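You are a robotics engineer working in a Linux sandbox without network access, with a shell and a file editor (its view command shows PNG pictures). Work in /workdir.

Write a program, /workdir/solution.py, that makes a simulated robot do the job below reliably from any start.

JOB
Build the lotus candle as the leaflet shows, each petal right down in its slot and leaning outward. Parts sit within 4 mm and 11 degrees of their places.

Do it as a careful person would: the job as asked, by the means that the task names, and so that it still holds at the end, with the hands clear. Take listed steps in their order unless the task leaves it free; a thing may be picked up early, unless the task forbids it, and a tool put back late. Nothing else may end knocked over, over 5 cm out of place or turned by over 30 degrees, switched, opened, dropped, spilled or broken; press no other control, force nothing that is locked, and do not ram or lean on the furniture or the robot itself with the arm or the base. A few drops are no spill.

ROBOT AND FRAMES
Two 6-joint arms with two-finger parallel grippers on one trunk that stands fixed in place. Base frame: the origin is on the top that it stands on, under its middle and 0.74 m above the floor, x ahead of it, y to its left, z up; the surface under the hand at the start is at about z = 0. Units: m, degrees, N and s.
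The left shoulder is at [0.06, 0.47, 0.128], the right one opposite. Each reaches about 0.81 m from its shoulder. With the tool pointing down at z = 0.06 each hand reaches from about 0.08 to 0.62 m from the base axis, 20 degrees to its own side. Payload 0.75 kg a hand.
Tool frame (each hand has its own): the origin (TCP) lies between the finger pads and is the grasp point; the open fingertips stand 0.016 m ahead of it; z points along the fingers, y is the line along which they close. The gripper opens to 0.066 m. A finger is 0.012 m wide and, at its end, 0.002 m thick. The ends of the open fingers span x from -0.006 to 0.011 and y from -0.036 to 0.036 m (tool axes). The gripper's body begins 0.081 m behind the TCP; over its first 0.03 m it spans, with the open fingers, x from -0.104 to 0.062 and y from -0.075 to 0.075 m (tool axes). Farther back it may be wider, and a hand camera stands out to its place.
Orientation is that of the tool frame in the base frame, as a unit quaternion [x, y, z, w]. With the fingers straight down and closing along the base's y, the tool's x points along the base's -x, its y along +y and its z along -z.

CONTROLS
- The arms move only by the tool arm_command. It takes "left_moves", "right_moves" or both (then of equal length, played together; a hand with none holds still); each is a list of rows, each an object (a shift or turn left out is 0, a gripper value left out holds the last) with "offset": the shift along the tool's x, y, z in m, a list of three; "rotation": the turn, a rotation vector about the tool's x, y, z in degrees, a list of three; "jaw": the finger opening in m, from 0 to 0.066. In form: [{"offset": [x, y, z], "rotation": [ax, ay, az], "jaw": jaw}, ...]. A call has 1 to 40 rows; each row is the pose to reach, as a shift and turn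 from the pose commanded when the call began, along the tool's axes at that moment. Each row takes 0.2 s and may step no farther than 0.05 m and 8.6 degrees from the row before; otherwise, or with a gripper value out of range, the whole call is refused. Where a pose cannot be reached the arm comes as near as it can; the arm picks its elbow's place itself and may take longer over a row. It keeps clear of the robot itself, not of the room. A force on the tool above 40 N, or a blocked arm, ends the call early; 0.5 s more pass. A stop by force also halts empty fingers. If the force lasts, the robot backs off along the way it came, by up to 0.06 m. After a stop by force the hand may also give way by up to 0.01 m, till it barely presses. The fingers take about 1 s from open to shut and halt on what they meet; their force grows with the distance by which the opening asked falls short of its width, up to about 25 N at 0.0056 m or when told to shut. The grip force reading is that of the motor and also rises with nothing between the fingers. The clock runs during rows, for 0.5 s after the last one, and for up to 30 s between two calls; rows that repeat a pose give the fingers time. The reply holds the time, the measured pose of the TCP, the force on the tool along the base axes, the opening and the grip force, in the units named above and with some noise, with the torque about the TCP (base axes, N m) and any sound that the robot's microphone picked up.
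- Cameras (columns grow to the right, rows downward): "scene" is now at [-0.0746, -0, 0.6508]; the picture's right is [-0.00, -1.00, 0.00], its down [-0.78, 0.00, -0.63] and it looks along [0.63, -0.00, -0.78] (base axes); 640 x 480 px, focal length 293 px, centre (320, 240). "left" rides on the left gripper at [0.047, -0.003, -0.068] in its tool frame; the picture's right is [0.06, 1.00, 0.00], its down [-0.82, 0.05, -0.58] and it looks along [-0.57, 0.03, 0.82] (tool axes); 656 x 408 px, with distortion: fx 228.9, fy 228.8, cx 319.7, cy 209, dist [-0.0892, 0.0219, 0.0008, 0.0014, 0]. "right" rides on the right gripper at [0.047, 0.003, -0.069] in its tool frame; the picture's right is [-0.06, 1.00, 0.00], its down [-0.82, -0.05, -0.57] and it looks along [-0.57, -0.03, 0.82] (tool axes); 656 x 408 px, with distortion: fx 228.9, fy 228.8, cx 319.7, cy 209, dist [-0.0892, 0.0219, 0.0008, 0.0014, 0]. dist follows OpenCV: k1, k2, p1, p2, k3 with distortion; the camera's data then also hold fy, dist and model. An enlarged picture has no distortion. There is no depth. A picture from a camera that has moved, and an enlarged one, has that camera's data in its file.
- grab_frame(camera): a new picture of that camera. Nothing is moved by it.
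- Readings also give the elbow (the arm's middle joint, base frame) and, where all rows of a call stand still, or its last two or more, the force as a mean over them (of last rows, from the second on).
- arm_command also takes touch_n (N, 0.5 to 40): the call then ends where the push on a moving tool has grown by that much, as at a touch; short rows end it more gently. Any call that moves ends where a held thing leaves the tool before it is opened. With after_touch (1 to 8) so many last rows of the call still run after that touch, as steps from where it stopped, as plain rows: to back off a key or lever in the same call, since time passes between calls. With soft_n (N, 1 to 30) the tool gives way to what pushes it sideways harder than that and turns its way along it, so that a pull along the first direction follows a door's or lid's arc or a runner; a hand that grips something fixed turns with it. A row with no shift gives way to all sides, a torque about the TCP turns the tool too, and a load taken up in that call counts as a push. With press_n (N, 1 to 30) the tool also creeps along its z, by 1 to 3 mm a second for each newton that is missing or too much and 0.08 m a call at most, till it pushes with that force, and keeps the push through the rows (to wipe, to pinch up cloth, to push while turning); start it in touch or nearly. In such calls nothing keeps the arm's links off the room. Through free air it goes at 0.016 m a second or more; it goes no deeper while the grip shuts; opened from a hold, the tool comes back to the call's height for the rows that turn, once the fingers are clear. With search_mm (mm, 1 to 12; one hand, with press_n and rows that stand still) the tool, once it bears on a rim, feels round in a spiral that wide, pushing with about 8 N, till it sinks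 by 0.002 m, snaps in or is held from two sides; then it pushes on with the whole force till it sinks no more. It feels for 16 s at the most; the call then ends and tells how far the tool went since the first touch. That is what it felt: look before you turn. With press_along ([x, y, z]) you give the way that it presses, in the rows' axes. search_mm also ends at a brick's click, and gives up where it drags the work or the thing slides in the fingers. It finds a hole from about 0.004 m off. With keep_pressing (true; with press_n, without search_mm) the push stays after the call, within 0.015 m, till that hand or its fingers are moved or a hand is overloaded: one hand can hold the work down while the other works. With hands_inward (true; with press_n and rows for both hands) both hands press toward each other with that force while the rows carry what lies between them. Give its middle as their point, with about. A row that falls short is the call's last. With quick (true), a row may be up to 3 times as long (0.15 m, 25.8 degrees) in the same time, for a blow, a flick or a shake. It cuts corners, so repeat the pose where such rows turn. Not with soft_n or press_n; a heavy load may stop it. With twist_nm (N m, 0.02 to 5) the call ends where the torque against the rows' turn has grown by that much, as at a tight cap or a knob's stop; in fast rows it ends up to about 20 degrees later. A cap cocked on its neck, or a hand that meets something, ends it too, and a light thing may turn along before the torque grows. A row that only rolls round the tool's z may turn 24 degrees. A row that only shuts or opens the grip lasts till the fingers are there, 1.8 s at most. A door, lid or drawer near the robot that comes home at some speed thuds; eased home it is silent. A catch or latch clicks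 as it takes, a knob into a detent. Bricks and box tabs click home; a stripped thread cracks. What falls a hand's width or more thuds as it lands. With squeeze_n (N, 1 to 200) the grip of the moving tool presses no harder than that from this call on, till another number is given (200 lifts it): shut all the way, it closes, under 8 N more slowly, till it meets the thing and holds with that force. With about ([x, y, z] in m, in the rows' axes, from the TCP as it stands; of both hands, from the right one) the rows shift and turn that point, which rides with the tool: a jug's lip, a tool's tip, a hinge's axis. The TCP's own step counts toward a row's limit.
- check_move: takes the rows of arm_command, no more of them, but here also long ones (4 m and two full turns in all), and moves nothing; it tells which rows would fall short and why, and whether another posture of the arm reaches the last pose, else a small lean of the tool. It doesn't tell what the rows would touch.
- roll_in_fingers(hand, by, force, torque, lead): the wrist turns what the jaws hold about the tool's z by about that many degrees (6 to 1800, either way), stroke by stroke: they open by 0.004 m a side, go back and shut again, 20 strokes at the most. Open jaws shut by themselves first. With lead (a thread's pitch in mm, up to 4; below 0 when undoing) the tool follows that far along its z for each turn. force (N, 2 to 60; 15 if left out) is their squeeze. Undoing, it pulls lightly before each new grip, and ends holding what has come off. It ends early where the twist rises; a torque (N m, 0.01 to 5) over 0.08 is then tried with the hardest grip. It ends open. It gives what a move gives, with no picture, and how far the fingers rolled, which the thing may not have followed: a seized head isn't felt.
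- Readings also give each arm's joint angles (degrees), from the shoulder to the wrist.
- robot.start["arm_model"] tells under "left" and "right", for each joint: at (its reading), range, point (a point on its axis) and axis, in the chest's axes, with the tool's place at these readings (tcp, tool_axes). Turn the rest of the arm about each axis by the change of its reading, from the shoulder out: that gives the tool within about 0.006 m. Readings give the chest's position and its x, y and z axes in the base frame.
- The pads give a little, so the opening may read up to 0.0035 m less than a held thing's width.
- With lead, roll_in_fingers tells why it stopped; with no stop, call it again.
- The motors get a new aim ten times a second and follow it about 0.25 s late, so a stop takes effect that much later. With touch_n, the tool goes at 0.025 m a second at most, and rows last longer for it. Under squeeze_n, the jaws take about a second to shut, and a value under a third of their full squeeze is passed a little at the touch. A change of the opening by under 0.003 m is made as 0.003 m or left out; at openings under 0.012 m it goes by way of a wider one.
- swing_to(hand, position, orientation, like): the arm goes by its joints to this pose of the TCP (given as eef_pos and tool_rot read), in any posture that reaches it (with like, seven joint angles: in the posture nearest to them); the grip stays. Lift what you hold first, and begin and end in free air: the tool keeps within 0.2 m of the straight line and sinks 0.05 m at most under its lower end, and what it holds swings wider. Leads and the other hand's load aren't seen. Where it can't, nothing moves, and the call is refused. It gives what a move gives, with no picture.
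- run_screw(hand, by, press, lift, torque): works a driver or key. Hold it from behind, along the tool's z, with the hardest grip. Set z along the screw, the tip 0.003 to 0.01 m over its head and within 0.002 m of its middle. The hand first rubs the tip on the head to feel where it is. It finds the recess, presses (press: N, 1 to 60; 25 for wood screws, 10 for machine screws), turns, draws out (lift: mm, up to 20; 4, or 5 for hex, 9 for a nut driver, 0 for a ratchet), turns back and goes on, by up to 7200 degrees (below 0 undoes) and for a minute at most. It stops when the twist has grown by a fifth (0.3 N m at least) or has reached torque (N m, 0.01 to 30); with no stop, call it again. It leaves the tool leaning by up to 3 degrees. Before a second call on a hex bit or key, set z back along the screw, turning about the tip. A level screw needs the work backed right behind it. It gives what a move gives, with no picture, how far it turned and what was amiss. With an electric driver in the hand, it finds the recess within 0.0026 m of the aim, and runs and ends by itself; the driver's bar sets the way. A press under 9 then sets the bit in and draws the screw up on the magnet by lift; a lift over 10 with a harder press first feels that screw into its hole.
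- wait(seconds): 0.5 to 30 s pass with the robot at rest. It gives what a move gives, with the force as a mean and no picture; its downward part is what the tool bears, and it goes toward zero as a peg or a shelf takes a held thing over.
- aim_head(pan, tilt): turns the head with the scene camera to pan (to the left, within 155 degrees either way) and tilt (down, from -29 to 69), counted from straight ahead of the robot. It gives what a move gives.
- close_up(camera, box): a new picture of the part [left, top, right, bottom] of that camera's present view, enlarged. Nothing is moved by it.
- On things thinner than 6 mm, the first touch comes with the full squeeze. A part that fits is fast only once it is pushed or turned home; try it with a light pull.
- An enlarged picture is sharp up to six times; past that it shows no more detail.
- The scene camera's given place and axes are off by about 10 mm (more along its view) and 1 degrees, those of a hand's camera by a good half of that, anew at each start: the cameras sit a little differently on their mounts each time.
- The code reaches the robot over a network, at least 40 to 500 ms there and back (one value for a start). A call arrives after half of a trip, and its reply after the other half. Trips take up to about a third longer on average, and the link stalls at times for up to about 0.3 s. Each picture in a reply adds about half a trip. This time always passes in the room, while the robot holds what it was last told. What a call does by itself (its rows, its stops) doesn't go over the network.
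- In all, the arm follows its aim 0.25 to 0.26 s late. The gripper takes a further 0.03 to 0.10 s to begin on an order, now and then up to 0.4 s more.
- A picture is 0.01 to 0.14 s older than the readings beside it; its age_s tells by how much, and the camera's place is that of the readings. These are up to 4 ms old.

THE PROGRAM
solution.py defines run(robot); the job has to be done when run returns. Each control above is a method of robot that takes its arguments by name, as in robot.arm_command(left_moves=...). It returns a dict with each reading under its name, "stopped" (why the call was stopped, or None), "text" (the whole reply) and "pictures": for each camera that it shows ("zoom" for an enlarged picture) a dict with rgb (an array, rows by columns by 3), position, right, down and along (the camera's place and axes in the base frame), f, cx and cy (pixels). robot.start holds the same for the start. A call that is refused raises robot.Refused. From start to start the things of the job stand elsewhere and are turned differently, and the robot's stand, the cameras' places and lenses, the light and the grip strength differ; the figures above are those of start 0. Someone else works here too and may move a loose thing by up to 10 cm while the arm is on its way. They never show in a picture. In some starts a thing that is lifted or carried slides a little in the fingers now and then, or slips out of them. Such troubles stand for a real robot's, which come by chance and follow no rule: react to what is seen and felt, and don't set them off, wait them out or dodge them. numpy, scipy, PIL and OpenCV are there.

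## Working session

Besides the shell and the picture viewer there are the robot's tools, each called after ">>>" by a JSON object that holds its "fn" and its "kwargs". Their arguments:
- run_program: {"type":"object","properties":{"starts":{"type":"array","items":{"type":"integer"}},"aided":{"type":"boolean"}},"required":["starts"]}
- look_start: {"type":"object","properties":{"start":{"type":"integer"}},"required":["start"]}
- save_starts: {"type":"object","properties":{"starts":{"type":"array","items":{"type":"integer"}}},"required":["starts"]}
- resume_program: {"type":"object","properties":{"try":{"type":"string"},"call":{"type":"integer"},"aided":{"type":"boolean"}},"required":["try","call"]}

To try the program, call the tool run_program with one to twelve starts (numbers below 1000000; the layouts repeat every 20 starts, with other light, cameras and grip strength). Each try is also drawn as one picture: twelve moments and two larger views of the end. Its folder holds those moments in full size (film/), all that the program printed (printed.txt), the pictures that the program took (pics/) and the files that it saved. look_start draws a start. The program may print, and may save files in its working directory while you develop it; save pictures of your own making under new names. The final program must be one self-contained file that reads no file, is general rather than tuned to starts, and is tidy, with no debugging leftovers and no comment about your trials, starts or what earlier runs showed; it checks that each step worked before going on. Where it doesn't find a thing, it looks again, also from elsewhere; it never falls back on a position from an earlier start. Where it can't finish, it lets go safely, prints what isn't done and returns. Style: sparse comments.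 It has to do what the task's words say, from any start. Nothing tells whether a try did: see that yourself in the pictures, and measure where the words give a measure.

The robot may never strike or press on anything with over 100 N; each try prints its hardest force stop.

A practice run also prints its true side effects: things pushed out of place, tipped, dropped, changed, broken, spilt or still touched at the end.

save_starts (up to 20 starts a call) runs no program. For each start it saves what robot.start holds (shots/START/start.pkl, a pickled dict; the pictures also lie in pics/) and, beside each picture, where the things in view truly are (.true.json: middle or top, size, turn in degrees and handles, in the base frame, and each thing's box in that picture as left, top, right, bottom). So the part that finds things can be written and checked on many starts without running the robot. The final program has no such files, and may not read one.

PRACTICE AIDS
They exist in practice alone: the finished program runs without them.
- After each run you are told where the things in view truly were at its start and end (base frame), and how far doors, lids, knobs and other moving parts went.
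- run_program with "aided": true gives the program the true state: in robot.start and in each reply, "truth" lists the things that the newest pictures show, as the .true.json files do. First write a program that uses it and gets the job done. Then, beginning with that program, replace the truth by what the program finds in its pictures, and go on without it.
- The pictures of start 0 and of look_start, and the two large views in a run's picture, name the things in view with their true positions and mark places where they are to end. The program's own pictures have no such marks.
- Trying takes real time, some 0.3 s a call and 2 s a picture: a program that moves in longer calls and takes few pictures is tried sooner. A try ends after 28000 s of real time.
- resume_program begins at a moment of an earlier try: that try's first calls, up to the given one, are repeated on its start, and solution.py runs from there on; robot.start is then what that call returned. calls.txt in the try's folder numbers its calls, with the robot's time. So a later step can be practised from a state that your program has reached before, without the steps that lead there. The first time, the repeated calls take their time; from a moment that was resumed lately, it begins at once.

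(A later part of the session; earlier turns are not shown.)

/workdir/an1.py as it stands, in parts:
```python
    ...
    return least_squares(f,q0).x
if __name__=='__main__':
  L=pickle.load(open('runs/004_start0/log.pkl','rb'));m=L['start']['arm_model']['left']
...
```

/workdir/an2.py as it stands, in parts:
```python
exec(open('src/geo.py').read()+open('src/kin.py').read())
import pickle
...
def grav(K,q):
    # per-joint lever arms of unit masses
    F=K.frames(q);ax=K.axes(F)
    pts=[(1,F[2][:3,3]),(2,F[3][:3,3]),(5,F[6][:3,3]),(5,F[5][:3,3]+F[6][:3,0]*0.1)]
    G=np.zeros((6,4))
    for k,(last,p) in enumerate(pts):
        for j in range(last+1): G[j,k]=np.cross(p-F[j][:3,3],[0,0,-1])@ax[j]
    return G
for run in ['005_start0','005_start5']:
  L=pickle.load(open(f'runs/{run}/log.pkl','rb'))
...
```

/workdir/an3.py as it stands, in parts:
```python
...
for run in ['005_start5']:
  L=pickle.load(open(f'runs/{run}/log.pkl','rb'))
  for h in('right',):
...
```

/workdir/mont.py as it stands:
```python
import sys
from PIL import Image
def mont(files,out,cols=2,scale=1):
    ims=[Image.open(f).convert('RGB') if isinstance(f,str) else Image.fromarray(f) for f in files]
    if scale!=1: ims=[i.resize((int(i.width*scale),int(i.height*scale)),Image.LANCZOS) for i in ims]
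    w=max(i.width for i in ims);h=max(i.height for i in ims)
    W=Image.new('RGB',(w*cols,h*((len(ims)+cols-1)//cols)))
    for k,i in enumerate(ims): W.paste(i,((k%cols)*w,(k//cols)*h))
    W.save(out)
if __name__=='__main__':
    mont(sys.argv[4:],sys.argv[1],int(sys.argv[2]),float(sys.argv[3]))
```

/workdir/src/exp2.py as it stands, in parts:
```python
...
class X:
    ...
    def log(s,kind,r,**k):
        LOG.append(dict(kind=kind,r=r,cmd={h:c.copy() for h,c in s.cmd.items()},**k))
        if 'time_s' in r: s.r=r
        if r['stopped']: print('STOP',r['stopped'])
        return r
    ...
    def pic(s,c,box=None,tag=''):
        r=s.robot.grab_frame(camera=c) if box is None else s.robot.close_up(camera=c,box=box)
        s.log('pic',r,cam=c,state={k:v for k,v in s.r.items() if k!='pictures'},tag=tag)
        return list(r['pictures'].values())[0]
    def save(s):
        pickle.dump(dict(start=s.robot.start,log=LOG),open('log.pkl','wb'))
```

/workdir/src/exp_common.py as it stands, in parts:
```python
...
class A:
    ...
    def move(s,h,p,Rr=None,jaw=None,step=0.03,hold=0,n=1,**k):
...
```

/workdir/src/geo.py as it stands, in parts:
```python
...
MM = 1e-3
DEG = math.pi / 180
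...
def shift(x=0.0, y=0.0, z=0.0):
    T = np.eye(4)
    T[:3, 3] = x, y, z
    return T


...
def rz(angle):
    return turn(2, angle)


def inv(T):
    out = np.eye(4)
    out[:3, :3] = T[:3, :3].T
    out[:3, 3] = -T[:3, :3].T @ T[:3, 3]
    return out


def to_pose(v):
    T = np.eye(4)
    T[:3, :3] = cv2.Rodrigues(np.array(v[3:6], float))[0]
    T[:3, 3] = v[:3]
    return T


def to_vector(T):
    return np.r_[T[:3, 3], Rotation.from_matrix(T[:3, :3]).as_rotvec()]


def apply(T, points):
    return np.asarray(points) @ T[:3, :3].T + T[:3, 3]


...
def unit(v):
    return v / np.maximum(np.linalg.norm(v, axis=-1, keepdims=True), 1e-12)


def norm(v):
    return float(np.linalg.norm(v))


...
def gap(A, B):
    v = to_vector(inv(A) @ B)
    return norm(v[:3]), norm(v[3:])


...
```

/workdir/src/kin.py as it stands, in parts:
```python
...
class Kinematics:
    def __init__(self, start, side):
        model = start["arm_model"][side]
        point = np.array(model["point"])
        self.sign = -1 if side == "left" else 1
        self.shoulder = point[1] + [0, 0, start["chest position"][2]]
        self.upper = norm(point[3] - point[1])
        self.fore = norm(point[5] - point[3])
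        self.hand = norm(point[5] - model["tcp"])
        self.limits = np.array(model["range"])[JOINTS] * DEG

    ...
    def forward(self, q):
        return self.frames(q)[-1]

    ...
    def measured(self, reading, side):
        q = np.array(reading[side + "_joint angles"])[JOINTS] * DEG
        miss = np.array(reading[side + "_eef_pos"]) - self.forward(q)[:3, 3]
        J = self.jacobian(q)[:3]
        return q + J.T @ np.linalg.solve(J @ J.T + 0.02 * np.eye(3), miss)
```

>>> {"fn": "run_program", "kwargs": {"starts": [5]}}

```text
start 5: the program ran to its end; ended at 113 s after 54 calls; force stops 0; side effects: none; picture: runs/006_start5/film.png
truly, at the start (base frame, m): lotus base middle [0.345, -0.021, 0.026], turned -95.0 degrees; lotus petal middle [0.288, 0.326, 0.035], turned -90.0 degrees; lotus petal middle [0.224, 0.263, 0.002], turned -19.0 degrees; lotus petal middle [0.287, 0.186, 0.035], turned -90.0 degrees; lotus petal middle [0.358, 0.326, 0.035], turned -90.0 degrees; lotus petal middle [0.357, 0.256, 0.035], turned -90.0 degrees; lotus petal middle [0.357, 0.186, 0.035], turned -90.0 degrees; lotus petal middle [0.369, 0.447, 0.002], turned -62.0 degrees; lotus petal middle [0.427, 0.203, 0.035], turned -90.0 degrees; lotus petal middle [0.247, -0.214, 0.039], turned -92.0 degrees; lotus petal middle [0.245, -0.284, 0.039], turned -92.0 degrees; lotus petal middle [0.243, -0.354, 0.039], turned -92.0 degrees; lotus petal middle [0.317, -0.216, 0.039], turned -92.0 degrees; lotus petal middle [0.315, -0.286, 0.039], turned -92.0 degrees; lotus petal middle [0.313, -0.356, 0.039], turned -92.0 degrees; lotus petal middle [0.381, -0.21, 0.038], turned -92.0 degrees
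truly, at the end (base frame, m): lotus base middle [0.345, -0.021, 0.026], turned -95.0 degrees; lotus petal middle [0.288, 0.326, 0.035], turned -90.0 degrees; lotus petal middle [0.224, 0.263, 0.002], turned -19.0 degrees; lotus petal middle [0.287, 0.186, 0.035], turned -90.0 degrees; lotus petal middle [0.358, 0.326, 0.035], turned -90.0 degrees; lotus petal middle [0.357, 0.256, 0.035], turned -90.0 degrees; lotus petal middle [0.357, 0.186, 0.035], turned -90.0 degrees; lotus petal middle [0.369, 0.447, 0.002], turned -62.0 degrees; lotus petal middle [0.427, 0.203, 0.035], turned -90.0 degrees; lotus petal middle [0.247, -0.214, 0.039], turned -92.0 degrees; lotus petal middle [0.245, -0.284, 0.039], turned -92.0 degrees; lotus petal middle [0.243, -0.354, 0.039], turned -92.0 degrees; lotus petal middle [0.317, -0.216, 0.039], turned -92.0 degrees; lotus petal middle [0.315, -0.286, 0.039], turned -92.0 degrees; lotus petal middle [0.313, -0.356, 0.039], turned -92.0 degrees; lotus petal middle [0.381, -0.21, 0.038], turned -92.0 degrees
 [ 0.01 -2.42 -0.39  0.00 -0.06  0.10] [  0.44   0.50 -22.03] 71.1
wt [ 0.00 -4.00  0.00  0.00  0.00  0.00] [ 0.02 -2.34 -0.30  0.01 -0.05  0.10] [  0.72   0.69 -20.91] 74.8
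sw [ 0.00  0.00  0.00  0.00  0.00  0.00] [ 0.02 -0.31 -0.30  0.01 -0.16  0.10] [-0.70 -1.38 -4.12] 75.8
joint 4 1
mv [ 0.00  0.00  0.00  0.00 -4.00  0.00] [-0.02 -0.42 -0.30 -0.01 -0.16  0.10] [-1.01 -1.15 -5.30] 77.3
mv [ 0.00  0.00  0.00  0.00  0.00  0.00] [ 0.02 -0.46 -0.32 -0.09  0.14  0.10] [-0.40 -0.38 -5.49] 78.8
mv [ 0.00  0.00  0.00  0.00 -4.00  0.00] [ 0.00 -0.45 -0.33 -0.00 -0.17  0.10] [-0.91 -1.33 -5.68] 80.3
mv [ 0.00  0.00  0.00  0.00  0.00  0.00] [ 0.01 -0.48 -0.30 -0.10 -0.18  0.10] [-1.08 -1.15 -5.54] 81.8
mv [ 0.00  0.00  0.00  0.00 -4.00  0.00] [ 0.01 -0.54 -0.28  0.00  0.07  0.10] [-0.25 -0.49 -6.09] 83.3
wt [ 0.00  0.00  0.00  0.00 -4.00  0.00] [ 0.02 -0.54 -0.41  0.00  0.14  0.10] [-0.33 -0.74 -6.79] 87.0
sw [ 0.00  0.00  0.00  0.00  0.00  0.00] [ 0.00 -0.58 -0.41 -0.00  0.46  0.10] [ 0.19  0.27 -6.97] 88.0
joint 0 1
mv [-2.00  0.00  0.00  0.00  0.00  0.00] [-0.20 -0.55 -0.41 -0.00  0.15  0.10] [-1.75  0.35 -6.69] 89.5
mv [ 0.00  0.00  0.00  0.00  0.00  0.00] [ 0.05 -0.57 -0.38  0.02  0.08 -0.10] [-0.16 -1.03 -6.68] 91.0
mv [-2.00  0.00  0.00  0.00  0.00  0.00] [-0.11 -0.57 -0.41 -0.11 -0.14  0.10] [-2.14 -0.66 -6.88] 92.5
mv [ 0.00  0.00  0.00  0.00  0.00  0.00] [-0.10 -0.61 -0.36  0.10 -0.14  0.10] [-1.31 -1.02 -6.93] 94.1
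mv [-2.00  0.00  0.00  0.00  0.00  0.00] [-0.20 -0.62 -0.38 -0.10 -0.14  0.00] [-2.56 -0.16 -7.11] 95.6
wt [-2.00  0.00  0.00  0.00  0.00  0.00] [-0.17 -0.64 -0.43 -0.09 -0.08  0.00] [-2.34 -0.29 -7.50] 99.3
sw [ 0.00  0.00  0.00  0.00  0.00  0.00] [ 0.21 -0.64 -0.42 -0.10  0.13  0.00] [ 0.62 -1.48 -7.50] 100.2
joint 5 1
mv [ 0.00  0.00  0.00  0.00  0.00 -4.00] [ 0.10 -0.64 -0.41 -0.00  0.14 -0.30] [ 0.21 -1.09 -7.40] 101.7
mv [ 0.00  0.00  0.00  0.00  0.00  0.00] [ 0.09 -0.67 -0.37 -0.00 -0.21  0.30] [-0.43 -1.96 -7.48] 103.3
mv [ 0.00  0.00  0.00  0.00  0.00 -4.00] [ 0.10 -0.72 -0.28 -0.10 -0.25 -0.20] [-0.50 -1.61 -7.42] 104.8
mv [ 0.00  0.00  0.00  0.00  0.00  0.00] [ 0.09 -0.73 -0.29 -0.10  0.05  0.20] [ 0.00 -0.71 -7.51] 106.3
mv [ 0.00  0.00  0.00  0.00  0.00 -4.00] [ 0.07 -0.74 -0.31 -0.12 -0.16  0.00] [-0.67 -1.21 -7.70] 107.8
wt [ 0.00  0.00  0.00  0.00  0.00 -4.00] [ 0.06 -0.76 -0.29 -0.12 -0.13  0.00] [-0.60 -1.05 -7.79] 111.5
sw [ 0.00  0.00  0.00  0.00  0.00  0.00] [ 0.06 -0.78 -0.28 -0.12 -0.11  0.30] [-0.52 -0.97 -7.88] 112.5
```

```bash
cd /workdir; cat $(ls -d runs/* | tail -1)/printed.txt
```

```text
sw [ 0.00  0.00  0.00  0.00  0.00  0.00] [ 0.22 -0.27  0.23  0.00 -0.51 -0.50] [ 1.05 -1.66 -1.08] 2.8
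wt [ 0.00  0.00  0.00  0.00  0.00  0.00] [ 0.08 -0.32 -0.17 -0.01 -0.03 -0.30] [ 0.19 -0.84 -3.52] 5.5
wt [ 0.00  0.00  0.00  0.00  0.00  0.00] [ 0.03 -0.39 -0.27  0.01 -0.05 -0.20] [-0.32 -1.00 -4.64] 10.2
wt [ 0.00  0.00  0.00  0.00  0.00  0.00] [ 0.01 -0.47 -0.32  0.00  0.05 -0.20] [-0.41 -0.70 -5.58] 16.9
joint 2 1
mv [ 0.00  0.00 -4.00  0.00  0.00  0.00] [-0.01 -0.52 -0.84  0.09  0.00  0.00] [-1.22 -2.19 -9.02] 18.4
mv [ 0.00  0.00  0.00  0.00  0.00  0.00] [ 0.02 -0.55 -0.19  0.01  0.16  0.00] [ 0.27 -0.02 -5.50] 19.9
mv [ 0.00  0.00 -4.00  0.00  0.00  0.00] [-0.00 -0.52 -0.39 -0.00 -0.26  0.00] [-1.07 -1.45 -6.63] 21.5
mv [ 0.00  0.00  0.00  0.00  0.00  0.00] [-0.03 -0.57 -0.09 -0.01 -0.13  0.00] [-0.51 -0.25 -5.18] 22.9
mv [ 0.00  0.00 -4.00  0.00  0.00  0.00] [-0.04 -0.58 -0.71  0.08 -0.04  0.00] [-1.26 -1.70 -8.79] 24.4
wt [ 0.00  0.00 -4.00  0.00  0.00  0.00] [-0.08 -0.64 -0.51  0.11 -0.06  0.00] [-1.07 -1.03 -8.22] 28.1
sw [ 0.00  0.00  0.00  0.00  0.00  0.00] [-0.10 -0.62  0.08  0.10 -0.08  0.00] [-0.17  0.54 -4.71] 29.1
joint 2 6
mv [ 0.00  0.00 -4.00  0.00  0.00  0.00] [-0.05 -0.67 -0.53  0.02 -0.16  0.00] [-1.30 -1.32 -8.60] 31.6
mv [ 0.00  0.00  0.00  0.00  0.00  0.00] [-0.04 -0.68  0.06  0.02 -0.07  0.00] [-0.02  0.44 -5.27] 34.1
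mv [ 0.00  0.00 -4.00  0.00  0.00  0.00] [-0.04 -0.74 -0.40 -0.02 -0.26  0.00] [-1.25 -1.16 -8.52] 36.6
mv [ 0.00  0.00  0.00  0.00  0.00  0.00] [-0.05 -0.70 -0.17 -0.02  0.15  0.00] [-0.27  0.47 -6.63] 39.2
mv [ 0.00  0.00 -4.00  0.00  0.00  0.00] [-0.02 -0.76 -0.80 -0.01 -0.14  0.00] [ -1.67  -2.08 -10.81] 41.7
wt [ 0.00  0.00 -4.00  0.00  0.00  0.00] [-0.01 -0.77 -0.65 -0.00 -0.08  0.00] [ -1.14  -1.52 -10.09] 45.4
sw [ 0.00  0.00  0.00  0.00  0.00  0.00] [-0.04 -0.78  0.48 -0.02 -0.15  0.00] [ 0.62  1.67 -3.97] 46.3
joint 1 1
mv [ 0.00 -4.00  0.00  0.00  0.00  0.00] [-0.01 -2.41 -0.28 -0.01 -0.05  0.00] [  0.54   0.98 -21.34] 47.8
mv [ 0.00  0.00  0.00  0.00  0.00  0.00] [-0.03 -0.31 -0.26 -0.01 -0.04  0.00] [-0.80 -0.64 -3.93] 49.3
mv [ 0.00 -4.00  0.00  0.00  0.00  0.00] [-0.03 -2.11 -0.48 -0.01  0.05  0.00] [  0.05   0.57 -19.93] 50.8
mv [ 0.00  0.00  0.00  0.00  0.00  0.00] [-0.02 -0.23 -0.48 -0.01  0.06  0.10] [-1.00 -1.13 -4.41] 52.3
mv [ 0.00 -4.00  0.00  0.00  0.00  0.00] [ 0.04 -2.46 -0.43  0.01  0.03  0.10] [  0.82   0.52 -22.50] 53.8
wt [ 0.00 -4.00  0.00  0.00  0.00  0.00] [ 0.01 -2.31 -0.40  0.10  0.03  0.10] [  0.84   0.51 -21.13] 57.5
sw [ 0.00  0.00  0.00  0.00  0.00  0.00] [ 0.05 -0.30 -0.37  0.02 -0.05  0.10] [-0.43 -1.48 -4.43] 58.5
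joint 1 6
mv [ 0.00 -4.00  0.00  0.00  0.00  0.00] [ 0.02 -2.41 -0.33  0.01 -0.09  0.10] [  0.65   0.55 -21.63] 61.0
mv [ 0.00  0.00  0.00  0.00  0.00  0.00] [ 0.02 -0.14 -0.36  0.01  0.08  0.10] [-0.44 -0.94 -3.01] 63.5
mv [ 0.00 -4.00  0.00  0.00  0.00  0.00] [ 0.02 -2.33 -0.32  0.01 -0.17  0.10] [  0.44   0.32 -20.91] 66.0
mv [ 0.00  0.00  0.00  0.00  0.00  0.00] [ 0.03 -0.16 -0.41  0.01  0.05  0.10] [-0.52 -1.20 -3.48] 68.6
mv [ 0.00 -4.00  0.00  0.00  0.00  0.00] [ 0.01 -2.42 -0.39  0.00 -0.06  0.10] [  0.44   0.50 -22.03] 71.1
wt [ 0.00 -4.00  0.00  0.00  0.00  0.00] [ 0.02 -2.34 -0.30  0.01 -0.05  0.10] [  0.72   0.69 -20.91] 74.8
sw [ 0.00  0.00  0.00  0.00  0.00  0.00] [ 0.02 -0.31 -0.30  0.01 -0.16  0.10] [-0.70 -1.38 -4.12] 75.8
joint 4 1
mv [ 0.00  0.00  0.00  0.00 -4.00  0.00] [-0.02 -0.42 -0.30 -0.01 -0.16  0.10] [-1.01 -1.15 -5.30] 77.3
mv [ 0.00  0.00  0.00  0.00  0.00  0.00] [ 0.02 -0.46 -0.32 -0.09  0.14  0.10] [-0.40 -0.38 -5.49] 78.8
mv [ 0.00  0.00  0.00  0.00 -4.00  0.00] [ 0.00 -0.45 -0.33 -0.00 -0.17  0.10] [-0.91 -1.33 -5.68] 80.3
mv [ 0.00  0.00  0.00  0.00  0.00  0.00] [ 0.01 -0.48 -0.30 -0.10 -0.18  0.10] [-1.08 -1.15 -5.54] 81.8
mv [ 0.00  0.00  0.00  0.00 -4.00  0.00] [ 0.01 -0.54 -0.28  0.00  0.07  0.10] [-0.25 -0.49 -6.09] 83.3
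wt [ 0.00  0.00  0.00  0.00 -4.00  0.00] [ 0.02 -0.54 -0.41  0.00  0.14  0.10] [-0.33 -0.74 -6.79] 87.0
sw [ 0.00  0.00  0.00  0.00  0.00  0.00] [ 0.00 -0.58 -0.41 -0.00  0.46  0.10] [ 0.19  0.27 -6.97] 88.0
joint 0 1
mv [-2.00  0.00  0.00  0.00  0.00  0.00] [-0.20 -0.55 -0.41 -0.00  0.15  0.10] [-1.75  0.35 -6.69] 89.5
mv [ 0.00  0.00  0.00  0.00  0.00  0.00] [ 0.05 -0.57 -0.38  0.02  0.08 -0.10] [-0.16 -1.03 -6.68] 91.0
mv [-2.00  0.00  0.00  0.00  0.00  0.00] [-0.11 -0.57 -0.41 -0.11 -0.14  0.10] [-2.14 -0.66 -6.88] 92.5
mv [ 0.00  0.00  0.00  0.00  0.00  0.00] [-0.10 -0.61 -0.36  0.10 -0.14  0.10] [-1.31 -1.02 -6.93] 94.1
mv [-2.00  0.00  0.00  0.00  0.00  0.00] [-0.20 -0.62 -0.38 -0.10 -0.14  0.00] [-2.56 -0.16 -7.11] 95.6
wt [-2.00  0.00  0.00  0.00  0.00  0.00] [-0.17 -0.64 -0.43 -0.09 -0.08  0.00] [-2.34 -0.29 -7.50] 99.3
sw [ 0.00  0.00  0.00  0.00  0.00  0.00] [ 0.21 -0.64 -0.42 -0.10  0.13  0.00] [ 0.62 -1.48 -7.50] 100.2
joint 5 1
mv [ 0.00  0.00  0.00  0.00  0.00 -4.00] [ 0.10 -0.64 -0.41 -0.00  0.14 -0.30] [ 0.21 -1.09 -7.40] 101.7
mv [ 0.00  0.00  0.00  0.00  0.00  0.00] [ 0.09 -0.67 -0.37 -0.00 -0.21  0.30] [-0.43 -1.96 -7.48] 103.3
mv [ 0.00  0.00  0.00  0.00  0.00 -4.00] [ 0.10 -0.72 -0.28 -0.10 -0.25 -0.20] [-0.50 -1.61 -7.42] 104.8
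mv [ 0.00  0.00  0.00  0.00  0.00  0.00] [ 0.09 -0.73 -0.29 -0.10  0.05  0.20] [ 0.00 -0.71 -7.51] 106.3
mv [ 0.00  0.00  0.00  0.00  0.00 -4.00] [ 0.07 -0.74 -0.31 -0.12 -0.16  0.00] [-0.67 -1.21 -7.70] 107.8
wt [ 0.00  0.00  0.00  0.00  0.00 -4.00] [ 0.06 -0.76 -0.29 -0.12 -0.13  0.00] [-0.60 -1.05 -7.79] 111.5
sw [ 0.00  0.00  0.00  0.00  0.00  0.00] [ 0.06 -0.78 -0.28 -0.12 -0.11  0.30] [-0.52 -0.97 -7.88] 112.5
```

```bash
cd /workdir; python3 - <<'E'
from PIL import Image
import glob
from mont import mont
import numpy as np
f=sorted(glob.glob('runs/005_start5/pics/*zoom.png'))
a=Image.open('runs/004_start0/pics/067_zoom.png').crop((170,0,500,240)).resize((990,720),Image.BICUBIC)
mont([f[i] for i in (0,3,6,14,22,25,31,38)],'v/b.png',2,0.88)
b=Image.open('v/b.png');W=Image.new('RGB',(a.width+b.width//2*1+0,720))
a.save('v/a.png')
E
```

```text
(no output)
```

View /workdir/v/a.png

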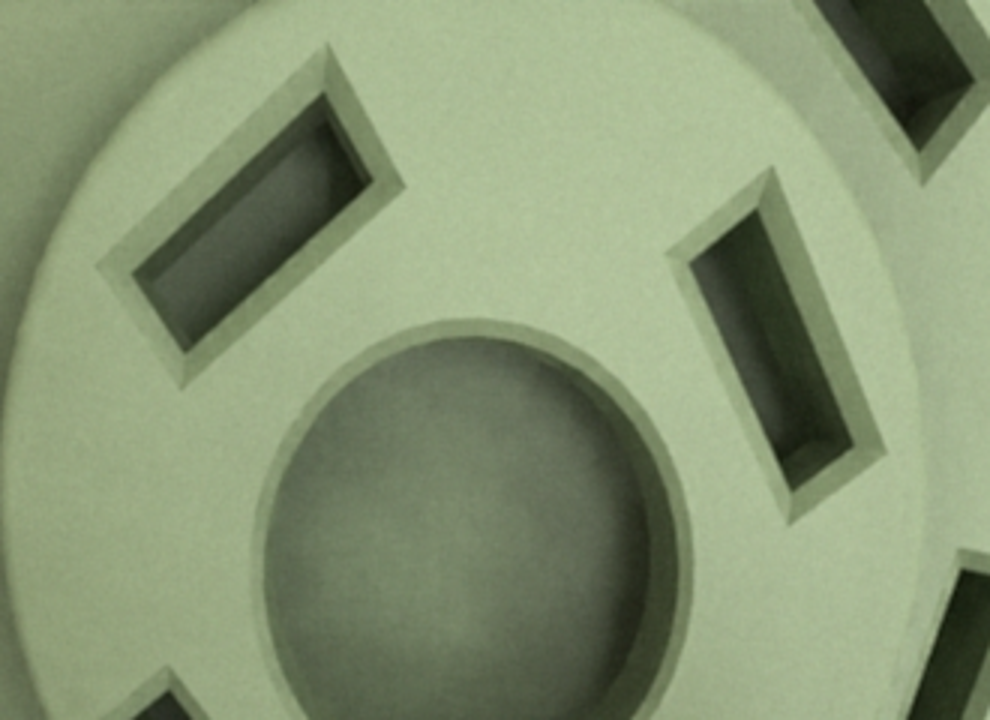

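View /workdir/v/b.png

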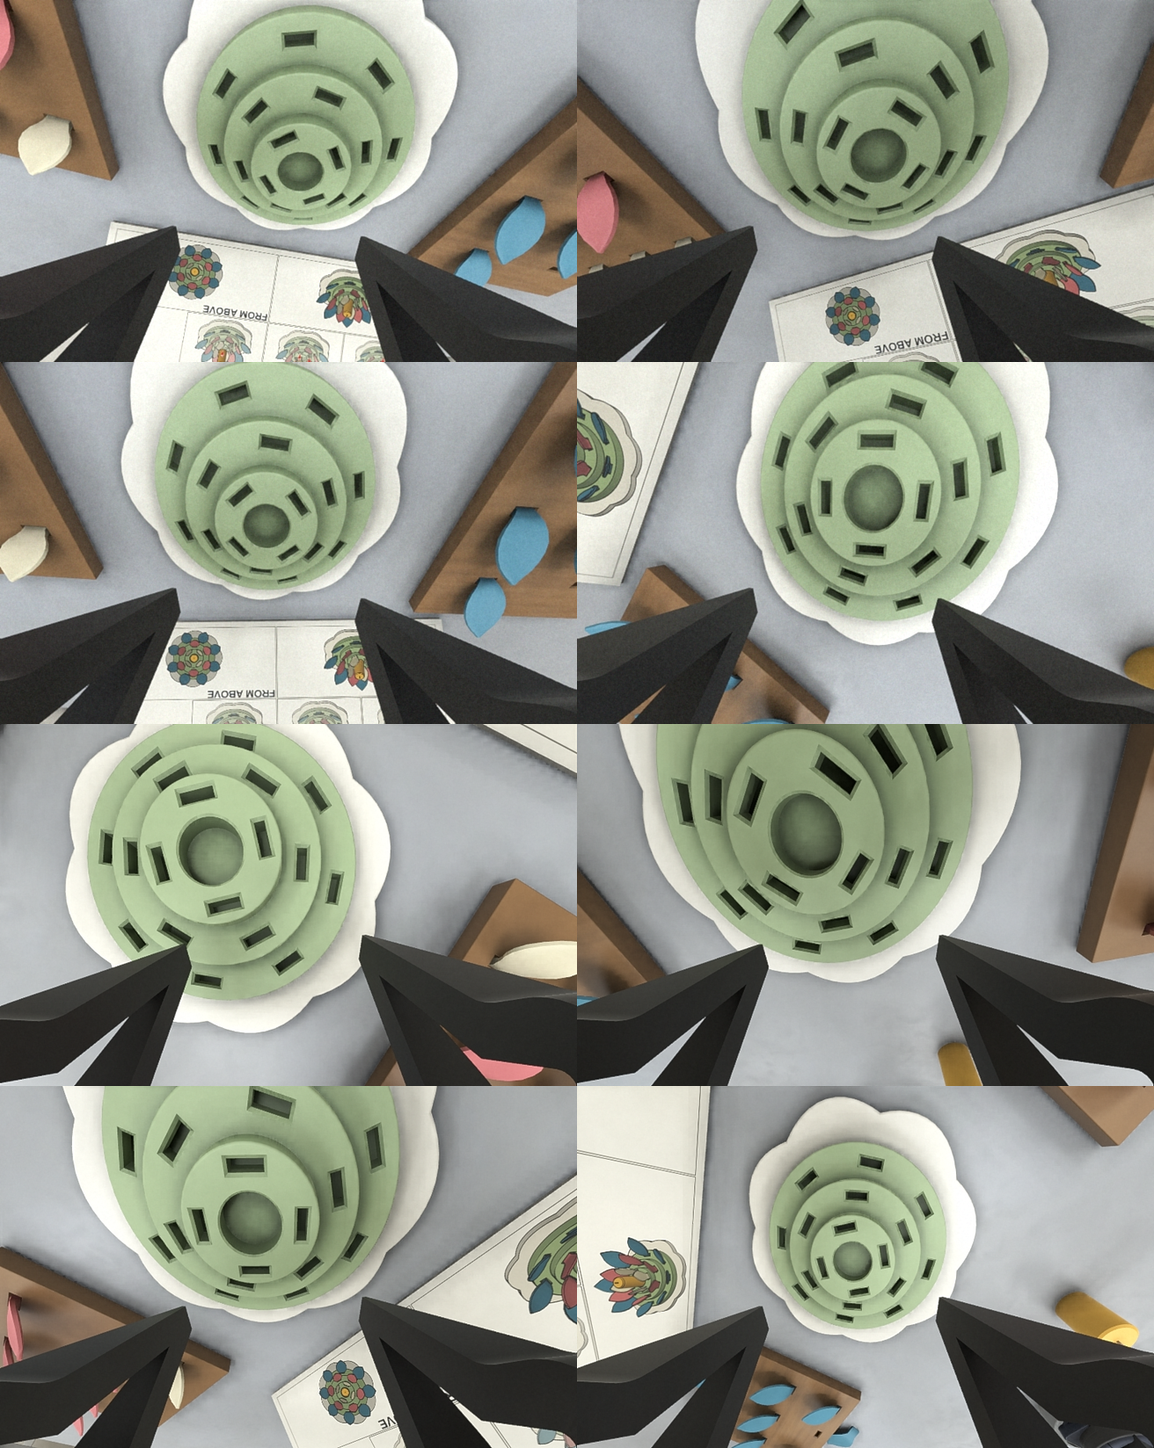

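```bash
cd /workdir; cat > ba_base.py <<'E'
exec(open('src/geo.py').read()+open('src/kin.py').read())
import pickle
from scipy.optimize import least_squares
np.set_printoptions(precision=3,suppress=True,linewidth=200)
def camT(p):
    T=np.eye(4);U,_,V=np.linalg.svd(np.c_[p['right'],p['down'],p['along']]);T[:3,:3]=U@V;T[:3,3]=p['position'];return T
def proj(p,P): return P[...,:2]/P[...,2:]*p['f']+[p['cx']-.5,p['cy']-.5]
# r1 r2 r3 h1 h2 | w_out t_out w_in t_in depth | hole_out hole_in | ph1 ph2 ph3 | R1 foot
names='r1 r2 r3 h1 h2 wo to wi ti dep ho hi ph1 ph2 ph3 R1 foot'.split()
th=np.array([69,46,26,24,38,10,4.5,8.5,3,2.5,15.5,14.5,22.5,0,45,81,10.])
def slots(th):
    return [rz((th[12+i]+360/n*k)*DEG)@shift(th[i]*MM,0,[th[3],th[4],52][i]*MM) for i,n in enumerate((8,6,4)) for k in range(n)]
def edges(th):
    def rect(w,t,z):
        P=[];D=[]
        for s in(1,-1):
            for u in np.linspace(-6.5,6.5,5): P.append([s*t,u,z]);D.append([s,0,0])
            for u in(-1.3,1.3): P.append([u,s*w,z]);D.append([0,s,0])
        return np.array(P)*MM,np.array(D,float)
    a,D=rect(th[5],th[6],0);b,_=rect(th[7],th[8],-th[9])
    S=slots(th);A=[apply(T,a) for T in S];B=[apply(T,b) for T in S];N=[D@T[:3,:3].T for T in S]
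    an=np.arange(32)*2*np.pi/32;c=np.c_[np.cos(an),np.sin(an),0*an]
    A.append((c*th[10]+[0,0,52])*MM);B.append((c*th[11]+[0,0,52-th[9]*(th[10]-th[11])/(th[5]-th[7])])*MM);N.append(c)
    return np.vstack(A),np.vstack(B),np.vstack(N)
def rim(th,cam):
    an=np.arange(60)*2*np.pi/60;c=np.c_[np.cos(an),np.sin(an),0*an]
    near=c@cam>th[15]*MM
    return (c*th[15]+np.outer(np.where(near,th[16],th[3]),[0,0,1]))*MM,c
def normal(p,T,P,N):
    t=np.cross([0,0,1],N);u=proj(p,apply(T,P));d=unit(proj(p,apply(T,P+t*1e-4))-u)
    n=np.c_[d[:,1],-d[:,0]];s=np.sign(np.sum(n*(proj(p,apply(T,P+N*1e-4))-u),1));return u,n*s[:,None]
def samp(img,u,n,s):
    g=(u[:,None]+n[:,None]*s[None,:,None]).astype(np.float32)
    return cv2.remap(img,g[...,0],g[...,1],cv2.INTER_LINEAR,borderMode=cv2.BORDER_REPLICATE)
def peak(r,s):
    i=np.clip(r.argmax(1),1,len(s)-2);k=np.arange(len(r));a,b,c=r[k,i-1],r[k,i],r[k,i+1]
    return s[i]+np.clip(.5*(a-c)/np.minimum(a-2*b+c,-1e-9),-1,1)*(s[1]-s[0]),b*((b>=a)&(b>=c))
def measure(v,th,S,fine):
    p,T=v['p'],v['T'];A,B,N=edges(th);cam=inv(T)[:3,3]
    ua,n=normal(p,T,A,N);ub,_=normal(p,T,B,N);d=np.sum((ua-ub)*n,1)
    s=np.arange(-S,S+.01,.5)
    g=lambda u,im:samp(im,u,n,s+.7)-samp(im,u,n,s-.7)
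    ga,gb=g(ua,v['L']),g(ub,v['L'])
    ok=(samp(v['G'],ua,n,np.array([3.]))[:,0]>0.08)&(ua>5).all(1)&(ua<[650,402]).all(1)&(d>(2.2 if fine else 0))
    for R_,z in((.057,.038),(.035,.052)):
        k=(z-A[:,2])/(cam[2]-A[:,2]);Q=A+(cam-A)*k[:,None];ok&=~((k>1e-4)&(np.hypot(Q[:,0],Q[:,1])<R_+.001))
    if fine:
        ga,gb=g(ua,v['Y']),g(ub,v['Y'])
        sa,wa=peak(ga,s);sb,wb=peak(gb,s);oa=ok&(wa>5);ob=ok&(wb>5)
    else:
        sa,wa=peak(np.sqrt(np.maximum(ga,0))+np.sqrt(np.maximum(gb,0)),s);sb=sa;oa=ob=ok&(wa>.4)
    C,Nc=rim(th,cam);uc,nc=normal(p,T,C,Nc)
    sc,wc=peak(samp(v['B'],uc,nc,s+.7)-samp(v['B'],uc,nc,s-.7),s);oc=(wc>12)&(uc>5).all(1)&(uc<[650,402]).all(1)&(samp(v['G'],uc,nc,np.array([-3.]))[:,0]>0.08)
    v['m']=(np.r_[oa,ob,oc],np.vstack([ua+n*sa[:,None],ub+n*sb[:,None],uc+nc*sc[:,None]]),np.vstack([n,n,nc]),cam)
def pts(v,th,E=None):
    A,B,_=E or edges(th);return np.vstack([A,B,rim(th,v['m'][3])[0]])[v['m'][0]]
def res(v,T,P):
    ok,u,n,_=v['m'];return np.sum((proj(v['p'],apply(T,P))-u[ok])*n[ok],1)
def fitpose(v,th,S,fine):
    measure(v,th,S,fine);P=pts(v,th)
    x=least_squares(lambda x:res(v,v['T']@to_pose(x),P),np.zeros(6),loss='cauchy',f_scale=max(.4,S/6),x_scale=[.001]*3+[.02]*3).x
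    v['T']=v['T']@to_pose(x);return res(v,v['T'],P)
def prep(p):
    f=cv2.GaussianBlur(p['rgb'].astype(np.float32),(0,0),.8);Y=f.mean(2)
    return dict(p=p,Y=Y,L=np.log(Y+10),B=f[...,2].copy(),G=(f[...,1]-(f[...,0]+f[...,2])/2)/(Y+10))
def init(v,T0,th):
    G=(v['G']>0.1).astype(np.uint8);n,l,st,_=cv2.connectedComponentsWithStats(G);k=1+st[1:,4].argmax()
    hull=np.zeros_like(G);cv2.fillConvexPoly(hull,cv2.convexHull(cv2.findNonZero((l==k).astype(np.uint8))),1)
    dark=(v['Y']<0.45*np.median(v['Y'][l==k]))&(hull>0)
    n,l,st,c=cv2.connectedComponentsWithStats(dark.astype(np.uint8));c=c[1:][(st[1:,4]>25)&(st[1:,4]<2500)]
    P=np.array([T[:3,3]-[0,0,.002] for T in slots(th)]);u=proj(v['p'],apply(T0,P));best=[]
    for a in c:
        for b in u:
            if norm(a-b)>70: continue
            T=T0;sh=a-b
            for tol in(22,14,8,5):
                w=proj(v['p'],apply(T,P))+sh;D=np.linalg.norm(w[:,None]-c,axis=2);ok=D.min(1)<tol
                if ok.sum()<6:break
                K=np.array([[v['p']['f'],0,v['p']['cx']-.5],[0,v['p']['f'],v['p']['cy']-.5],[0,0,1]]);x=to_vector(T)
                _,r,t=cv2.solvePnP(P[ok],c[D.argmin(1)[ok]],K,None,x[3:].copy(),x[:3].copy(),True);T=to_pose(np.r_[t.ravel(),r.ravel()]);sh=0
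            else:
                if gap(T,T0)[1]<12*DEG: best.append((ok.sum()-D.min(1)[ok].mean()/5,T))
    v['T']=max(best,key=lambda b:b[0])[1]
if __name__=='__main__':
  V=[]
  for run in['005_start0','005_start5']:
    L=pickle.load(open(f'runs/{run}/log.pkl','rb'));b=[t for t in L['start']['truth'] if t['name']=='lotus base'][0]
    W=shift(*b['centre'][:2],0)@rz((b['yaw']+90)*DEG)
    for e in L['log']:
        if e['kind']=='pic' and e['cam']!='scene':
            p=e['r']['pictures']['zoom'];v=prep(p);v.update(run=run,h=e['cam'],W=W,state=e['state'],K=Kinematics(L['start'],e['cam']))
            try: init(v,inv(camT(p))@W,th);V.append(v)
            except ValueError: print('no init')
  for it,(S,fine) in enumerate([(8,0),(6,0),(4,0),(3,0),(2,0),(1.5,1),(1.5,1),(1.5,1)]):
    H=np.zeros((len(th),)*2);g=np.zeros(len(th));Es=[edges(th+np.eye(len(th))[i]*.01) for i in range(len(th))];rs=[]
    for v in V:
        r=fitpose(v,th,S,fine);rs.append(np.median(np.abs(r)));P=pts(v,th);w=1/(1+(r/max(.5,S/4))**2)
        Jp=np.array([(res(v,v['T']@to_pose(d),P)-r)/1e-5 for d in np.eye(6)*1e-5]).T
        Jt=np.array([(res(v,v['T'],pts(v,th+np.eye(len(th))[i]*.01,Es[i]))-r)/.01 for i in range(len(th))]).T
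        Jt-=Jp@np.linalg.solve(Jp.T@(Jp*w[:,None]),Jp.T@(Jt*w[:,None]));H+=Jt.T@(Jt*w[:,None]);g+=Jt.T@(r*w)
    H+=np.eye(len(th))*.1;H[0,0]+=1e8;H[13,13]+=1e8
    if not fine:
        for i in(9,):H[i,i]+=1e4
    th=th-np.linalg.solve(H,g);print(np.median(rs).round(3),np.max(rs).round(2),th)
  print(dict(zip(names,th.round(2).tolist())))
  pickle.dump([{k:v[k] for k in('run','h','W','state','T')}|dict(cam=camT(v['p'])) for v in V],open('ba_views.pkl','wb'))
E
time python3 ba_base.py
```

```text
1.117 1.64 [69.    46.989 26.902 26.181 39.333  9.658  3.863  8.153  2.335  2.468 16.866 15.759 22.506  0.    45.003 80.269  7.242]
0.312 0.57 [69.    47.031 26.934 26.044 39.147  9.671  3.852  8.164  2.304  2.456 17.138 15.974 22.506 -0.    45.007 80.205  7.316]
0.253 0.38 [69.    47.05  26.956 25.982 39.052  9.655  3.867  8.163  2.317  2.438 17.24  16.036 22.504 -0.    45.001 80.136  6.629]
0.224 0.37 [69.    47.055 26.974 25.948 38.988  9.658  3.888  8.179  2.337  2.425 17.308 16.074 22.504 -0.    45.008 80.12   6.165]
0.209 0.37 [69.    47.051 26.98  25.92  38.953  9.661  3.899  8.19   2.348  2.416 17.344 16.092 22.502 -0.    45.01  80.11   5.84 ]
0.313 0.49 [69.    46.994 26.982 25.889 38.985  9.89   4.117  8.356  2.612  1.731 17.359 16.299 22.504 -0.    45.006 80.494  7.901]
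0.118 0.17 [69.    46.981 26.981 25.888 38.985  9.946  4.228  8.382  2.678  1.531 17.393 16.359 22.503 -0.    45.004 80.643  8.835]
0.096 0.15 [69.    46.984 26.986 25.902 38.996  9.954  4.253  8.39   2.691  1.496 17.418 16.379 22.505 -0.    45.007 80.674  9.036]
{'r1': 69.0, 'r2': 46.98, 'r3': 26.99, 'h1': 25.9, 'h2': 39.0, 'wo': 9.95, 'to': 4.25, 'wi': 8.39, 'ti': 2.69, 'dep': 1.5, 'ho': 17.42, 'hi': 16.38, 'ph1': 22.51, 'ph2': -0.0, 'ph3': 45.01, 'R1': 80.67, 'foot': 9.04}
real	0m21.702s
user	0m20.921s
sys	0m0.881s
```

```bash
cd /workdir; cat > an4.py <<'E'
exec(open('an2.py').read().split('for run in')[0])
from scipy.optimize import least_squares
np.set_printoptions(precision=2,suppress=True,linewidth=200,sign=' ',floatmode='fixed')
V=pickle.load(open('ba_views.pkl','rb'))
for run in ['005_start0','005_start5']:
  L=pickle.load(open(f'runs/{run}/log.pkl','rb'))
  for h in('left','right'):
    K=Kinematics(L['start'],h);vs=[v for v in V if v['run']==run and v['h']==h]
    dirs={};prev=np.zeros(6)
    for e in L['log']:
        if e['kind']!='pic' and e['h']==h:
            q=K.measured(e['r'],h);dirs[e['r']['time_s']]=np.sign(q-prev);prev=q
    for v in vs:
        v['q']=K.measured(v['state'],h);v['mount']=inv(K.forward(v['q']))@v['cam'];v['G']=grav(K,v['q']);v['d']=dirs[v['state']['time_s']]
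    M=vs[0]['mount']
    def f(x,mode):
        out=[];X=M@to_pose(np.r_[x[:3]*MM,x[3:6]*DEG]);B=shift(x[6]*MM,x[7]*MM)@rz(x[8]*DEG)
        for v in vs:
            g=v['G']@[0.6,0.5,0.6,-0.1]
            dq=x[9:15]+(mode>0)*x[15:21]*g*10+(mode>1)*x[21:27]*v['d']+(mode>2)*x[27:33]*np.tanh(g/0.01)
            e=to_vector(inv(K.forward(v['q']+dq*DEG))@v['W']@B@inv(v['T'])@inv(X))
            out.append(np.r_[e[:3]/MM,e[3:]/DEG])
        return np.array(out)
    print(run,h,len(vs),'raw',np.sqrt((f(np.zeros(33),0)**2).mean(0)), f(np.zeros(33),0).mean(0))
    sg=np.r_[[5]*3,[1]*3,.5,.5,.5,[3]*6,[3]*6,[1]*6,[1]*6]
    for mode in range(4):
        x=least_squares(lambda x:np.r_[(f(x,mode)*[1,1,1,3,3,3]).ravel(),x/sg*.5],np.zeros(33)).x
        print('  ',mode,np.sqrt((f(x,mode)**2).mean(0)),'mount',x[:6],'off',x[9:15],*(['\n        comp',x[15:21],'bl',x[21:27],'gbl',x[27:]] if mode>1 else []))
E
python3 an4.py
```

```text
005_start0 left 22 raw [ 3.00  5.75  3.50  1.77  3.48  3.87] [-0.61  3.25  0.06 -0.72  2.86 -3.82]
   0 [ 0.15  0.13  0.17  0.05  0.06  0.03] mount [-1.56  0.08  0.37  0.45  0.52  0.16] off [-1.68 -0.19  0.13  3.34  1.41  1.97]
   1 [ 0.15  0.13  0.16  0.04  0.06  0.03] mount [-1.55  0.16  0.24  0.46  0.52  0.16] off [-1.67  0.02  0.22  3.34  1.40  1.98]
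   2 [ 0.15  0.12  0.15  0.04  0.06  0.03] mount [-1.54  0.15  0.28  0.45  0.53  0.16] off [-1.67  0.00  0.01  3.34  1.42  1.98] 
        comp [-0.00 -0.02  0.02 -0.05  0.06 -0.31] bl [ 0.00  0.00  0.01 -0.01  0.01 -0.01] gbl [ 0.00  0.00  0.00  0.00  0.00  0.00]
   3 [ 0.16  0.11  0.15  0.04  0.06  0.03] mount [-1.54  0.14  0.30  0.45  0.53  0.16] off [-1.67 -0.00  0.02  3.34  1.42  1.98] 
        comp [-0.00 -0.02  0.01 -0.16  0.13 -0.08] bl [ 0.00  0.00  0.01 -0.01  0.01 -0.01] gbl [ 0.00 -0.00  0.00  0.04 -0.02 -0.09]
005_start0 right 22 raw [ 5.42  6.88  5.95  1.17  1.77  1.50] [ 2.55 -1.74  5.80  0.22  0.56 -1.50]
   0 [ 0.33  0.29  0.24  0.03  0.04  0.06] mount [-1.19 -5.63  3.77  0.55  0.09 -0.03] off [ 0.75 -0.17  0.29 -0.09 -2.14 -1.05]
   1 [ 0.26  0.32  0.17  0.06  0.06  0.05] mount [-1.21 -5.96  4.30  0.53  0.10 -0.04] off [ 0.74 -0.67  0.77 -0.05 -2.10 -1.13]
   2 [ 0.25  0.29  0.16  0.07  0.06  0.05] mount [-1.25 -5.96  4.25  0.53  0.10 -0.03] off [ 0.74 -0.66  0.84 -0.06 -2.11 -1.10] 
        comp [ 0.00  0.04 -0.09  0.33 -0.19 -0.92] bl [ 0.01  0.00  0.01 -0.01 -0.02  0.01] gbl [ 0.00  0.00  0.00  0.00  0.00  0.00]
   3 [ 0.23  0.29  0.16  0.07  0.06  0.04] mount [-1.25 -5.96  4.25  0.53  0.09 -0.03] off [ 0.74 -0.59  0.80 -0.06 -2.14 -1.09] 
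        comp [-0.00  0.04 -0.11  0.58 -0.25 -0.22] bl [ 0.01  0.00  0.01 -0.01 -0.03  0.01] gbl [-0.00 -0.07  0.09 -0.07  0.04 -0.25]
005_start5 left 22 raw [ 4.71  4.26  3.78  2.65  2.55  5.23] [ 4.01  3.86  3.24 -0.85 -1.31  5.10]
   0 [ 0.32  0.29  0.29  0.05  0.05  0.06] mount [ 3.71 -4.14 -3.15  0.07  0.11  0.33] off [ 1.05  0.78 -0.66 -3.85  1.21 -2.93]
   1 [ 0.31  0.32  0.19  0.06  0.09  0.07] mount [ 3.70 -3.67 -3.87  0.11  0.11  0.33] off [ 1.03  1.34 -1.38 -3.82  1.21 -2.98]
   2 [ 0.28  0.31  0.19  0.06  0.08  0.08] mount [ 3.72 -3.52 -3.95  0.12  0.11  0.34] off [ 1.03  1.36 -1.55 -3.82  1.22 -2.98] 
        comp [-0.00 -0.04  0.18 -0.28  0.07  0.27] bl [-0.02 -0.01  0.01  0.02  0.01  0.00] gbl [ 0.00  0.00  0.00  0.00  0.00  0.00]
   3 [ 0.28  0.31  0.19  0.06  0.08  0.08] mount [ 3.72 -3.52 -3.95  0.12  0.11  0.34] off [ 1.03  1.23 -1.40 -3.82  1.22 -2.98] 
        comp [ 0.00 -0.04  0.18 -0.32  0.06  0.07] bl [-0.02 -0.01  0.01  0.02  0.01  0.00] gbl [-0.00  0.14 -0.16  0.01  0.00  0.07]
005_start5 right 22 raw [ 2.36  5.55  5.15  1.53  2.37  1.02] [ 1.04  4.17 -4.47  0.44 -0.52 -0.02]
   0 [ 0.17  0.21  0.26  0.06  0.06  0.05] mount [ 2.58  0.62 -5.23 -0.17 -0.02 -0.28] off [-1.26  0.00 -0.01  2.84  0.84 -1.18]
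   1 [ 0.18  0.21  0.26  0.06  0.05  0.05] mount [ 2.58  0.68 -5.35 -0.17 -0.02 -0.28] off [-1.26  0.00 -0.11  2.85  0.83 -1.18]
   2 [ 0.18  0.21  0.26  0.06  0.05  0.05] mount [ 2.57  0.69 -5.36 -0.17 -0.02 -0.28] off [-1.26 -0.00 -0.15  2.85  0.83 -1.18] 
        comp [ 0.00  0.00  0.05 -0.06 -0.12 -0.07] bl [ 0.00  0.00  0.00 -0.00 -0.00  0.00] gbl [ 0.00  0.00  0.00  0.00  0.00  0.00]
   3 [ 0.18  0.20  0.27  0.06  0.04  0.05] mount [ 2.57  0.69 -5.38 -0.16 -0.02 -0.27] off [-1.26 -0.02 -0.19  2.85  0.82 -1.17] 
        comp [-0.00  0.01  0.07 -0.10  0.15 -0.02] bl [ 0.00  0.00  0.01 -0.01 -0.00  0.00] gbl [-0.00 -0.00 -0.02  0.01 -0.07 -0.02]
```

```bash
cd /workdir
cat > an5.py <<'E'
import pickle,json,numpy as np,cv2
np.set_printoptions(precision=2,suppress=True,linewidth=200,sign=' ',floatmode='fixed')
from PIL import Image,ImageDraw
def lc(c): c=np.log(np.array(c,float)+4);return np.array([c[...,0]-c[...,1],c[...,2]-c[...,1],c.mean(-1)])
out={}
W=Image.new('RGB',(1500,500),'white');d=ImageDraw.Draw(W)
for ci,cam in enumerate(['scene','left','right']):
  for i in range(20):
    s=pickle.load(open(f'shots/{i}/start.pkl','rb'));im=cv2.GaussianBlur(s['pictures'][cam]['rgb'],(0,0),.8)
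    th=json.load(open(f'shots/{i}/pics/000_{cam}.true.json'))['things'];o={}
    for t in th:
        l,tp,r,b=t['box'];k={.218:'base',.041:'blue',.037:'pink',.031:'white'}.get(t['size'][0])
        if k=='base':
            px=im[max(tp,0):b,max(l,0):r].reshape(-1,3);x=lc(px)
            if len(px)<500:continue
            o['dish']=[np.median(px[x[2]>np.percentile(x[2],88)],0)];g=x[0]+x[1];o['green']=[np.median(px[g<np.percentile(g,30)],0)]
        elif k and 0<(tp+b)//2<im.shape[0] and 0<(l+r)//2<im.shape[1] and im[(tp+b)//2,(l+r)//2].max()>70: o.setdefault(k,[]).append(im[(tp+b)//2,(l+r)//2])
    if 'dish' not in o: continue
    ref=lc(o['dish'][0])
    out.setdefault((cam,'ref'),[]).append(ref)
    for k in o: out.setdefault((cam,k),[]).append(lc(np.median(o[k],0))-ref)
    px=im.reshape(-1,3)[::23];x=lc(px).T-ref
    for p,c in zip(x,px):
        if p[2]>-1.5:d.point((ci*500+200+p[0]*250,300-p[1]*250),tuple(map(int,c)))
for k,v in out.items(): print(k,len(v),np.median(v,0),np.min(v,0),np.max(v,0))
W.save('v/a.png')
E
python3 an5.py
```

```text
Traceback (most recent call last):
  File "/workdir/an5.py", line 12, in <module>
    l,tp,r,b=t['box'];k={.218:'base',.041:'blue',.037:'pink',.031:'white'}.get(t['size'][0])
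             ~^^^^^^^
KeyError: 'box'
```

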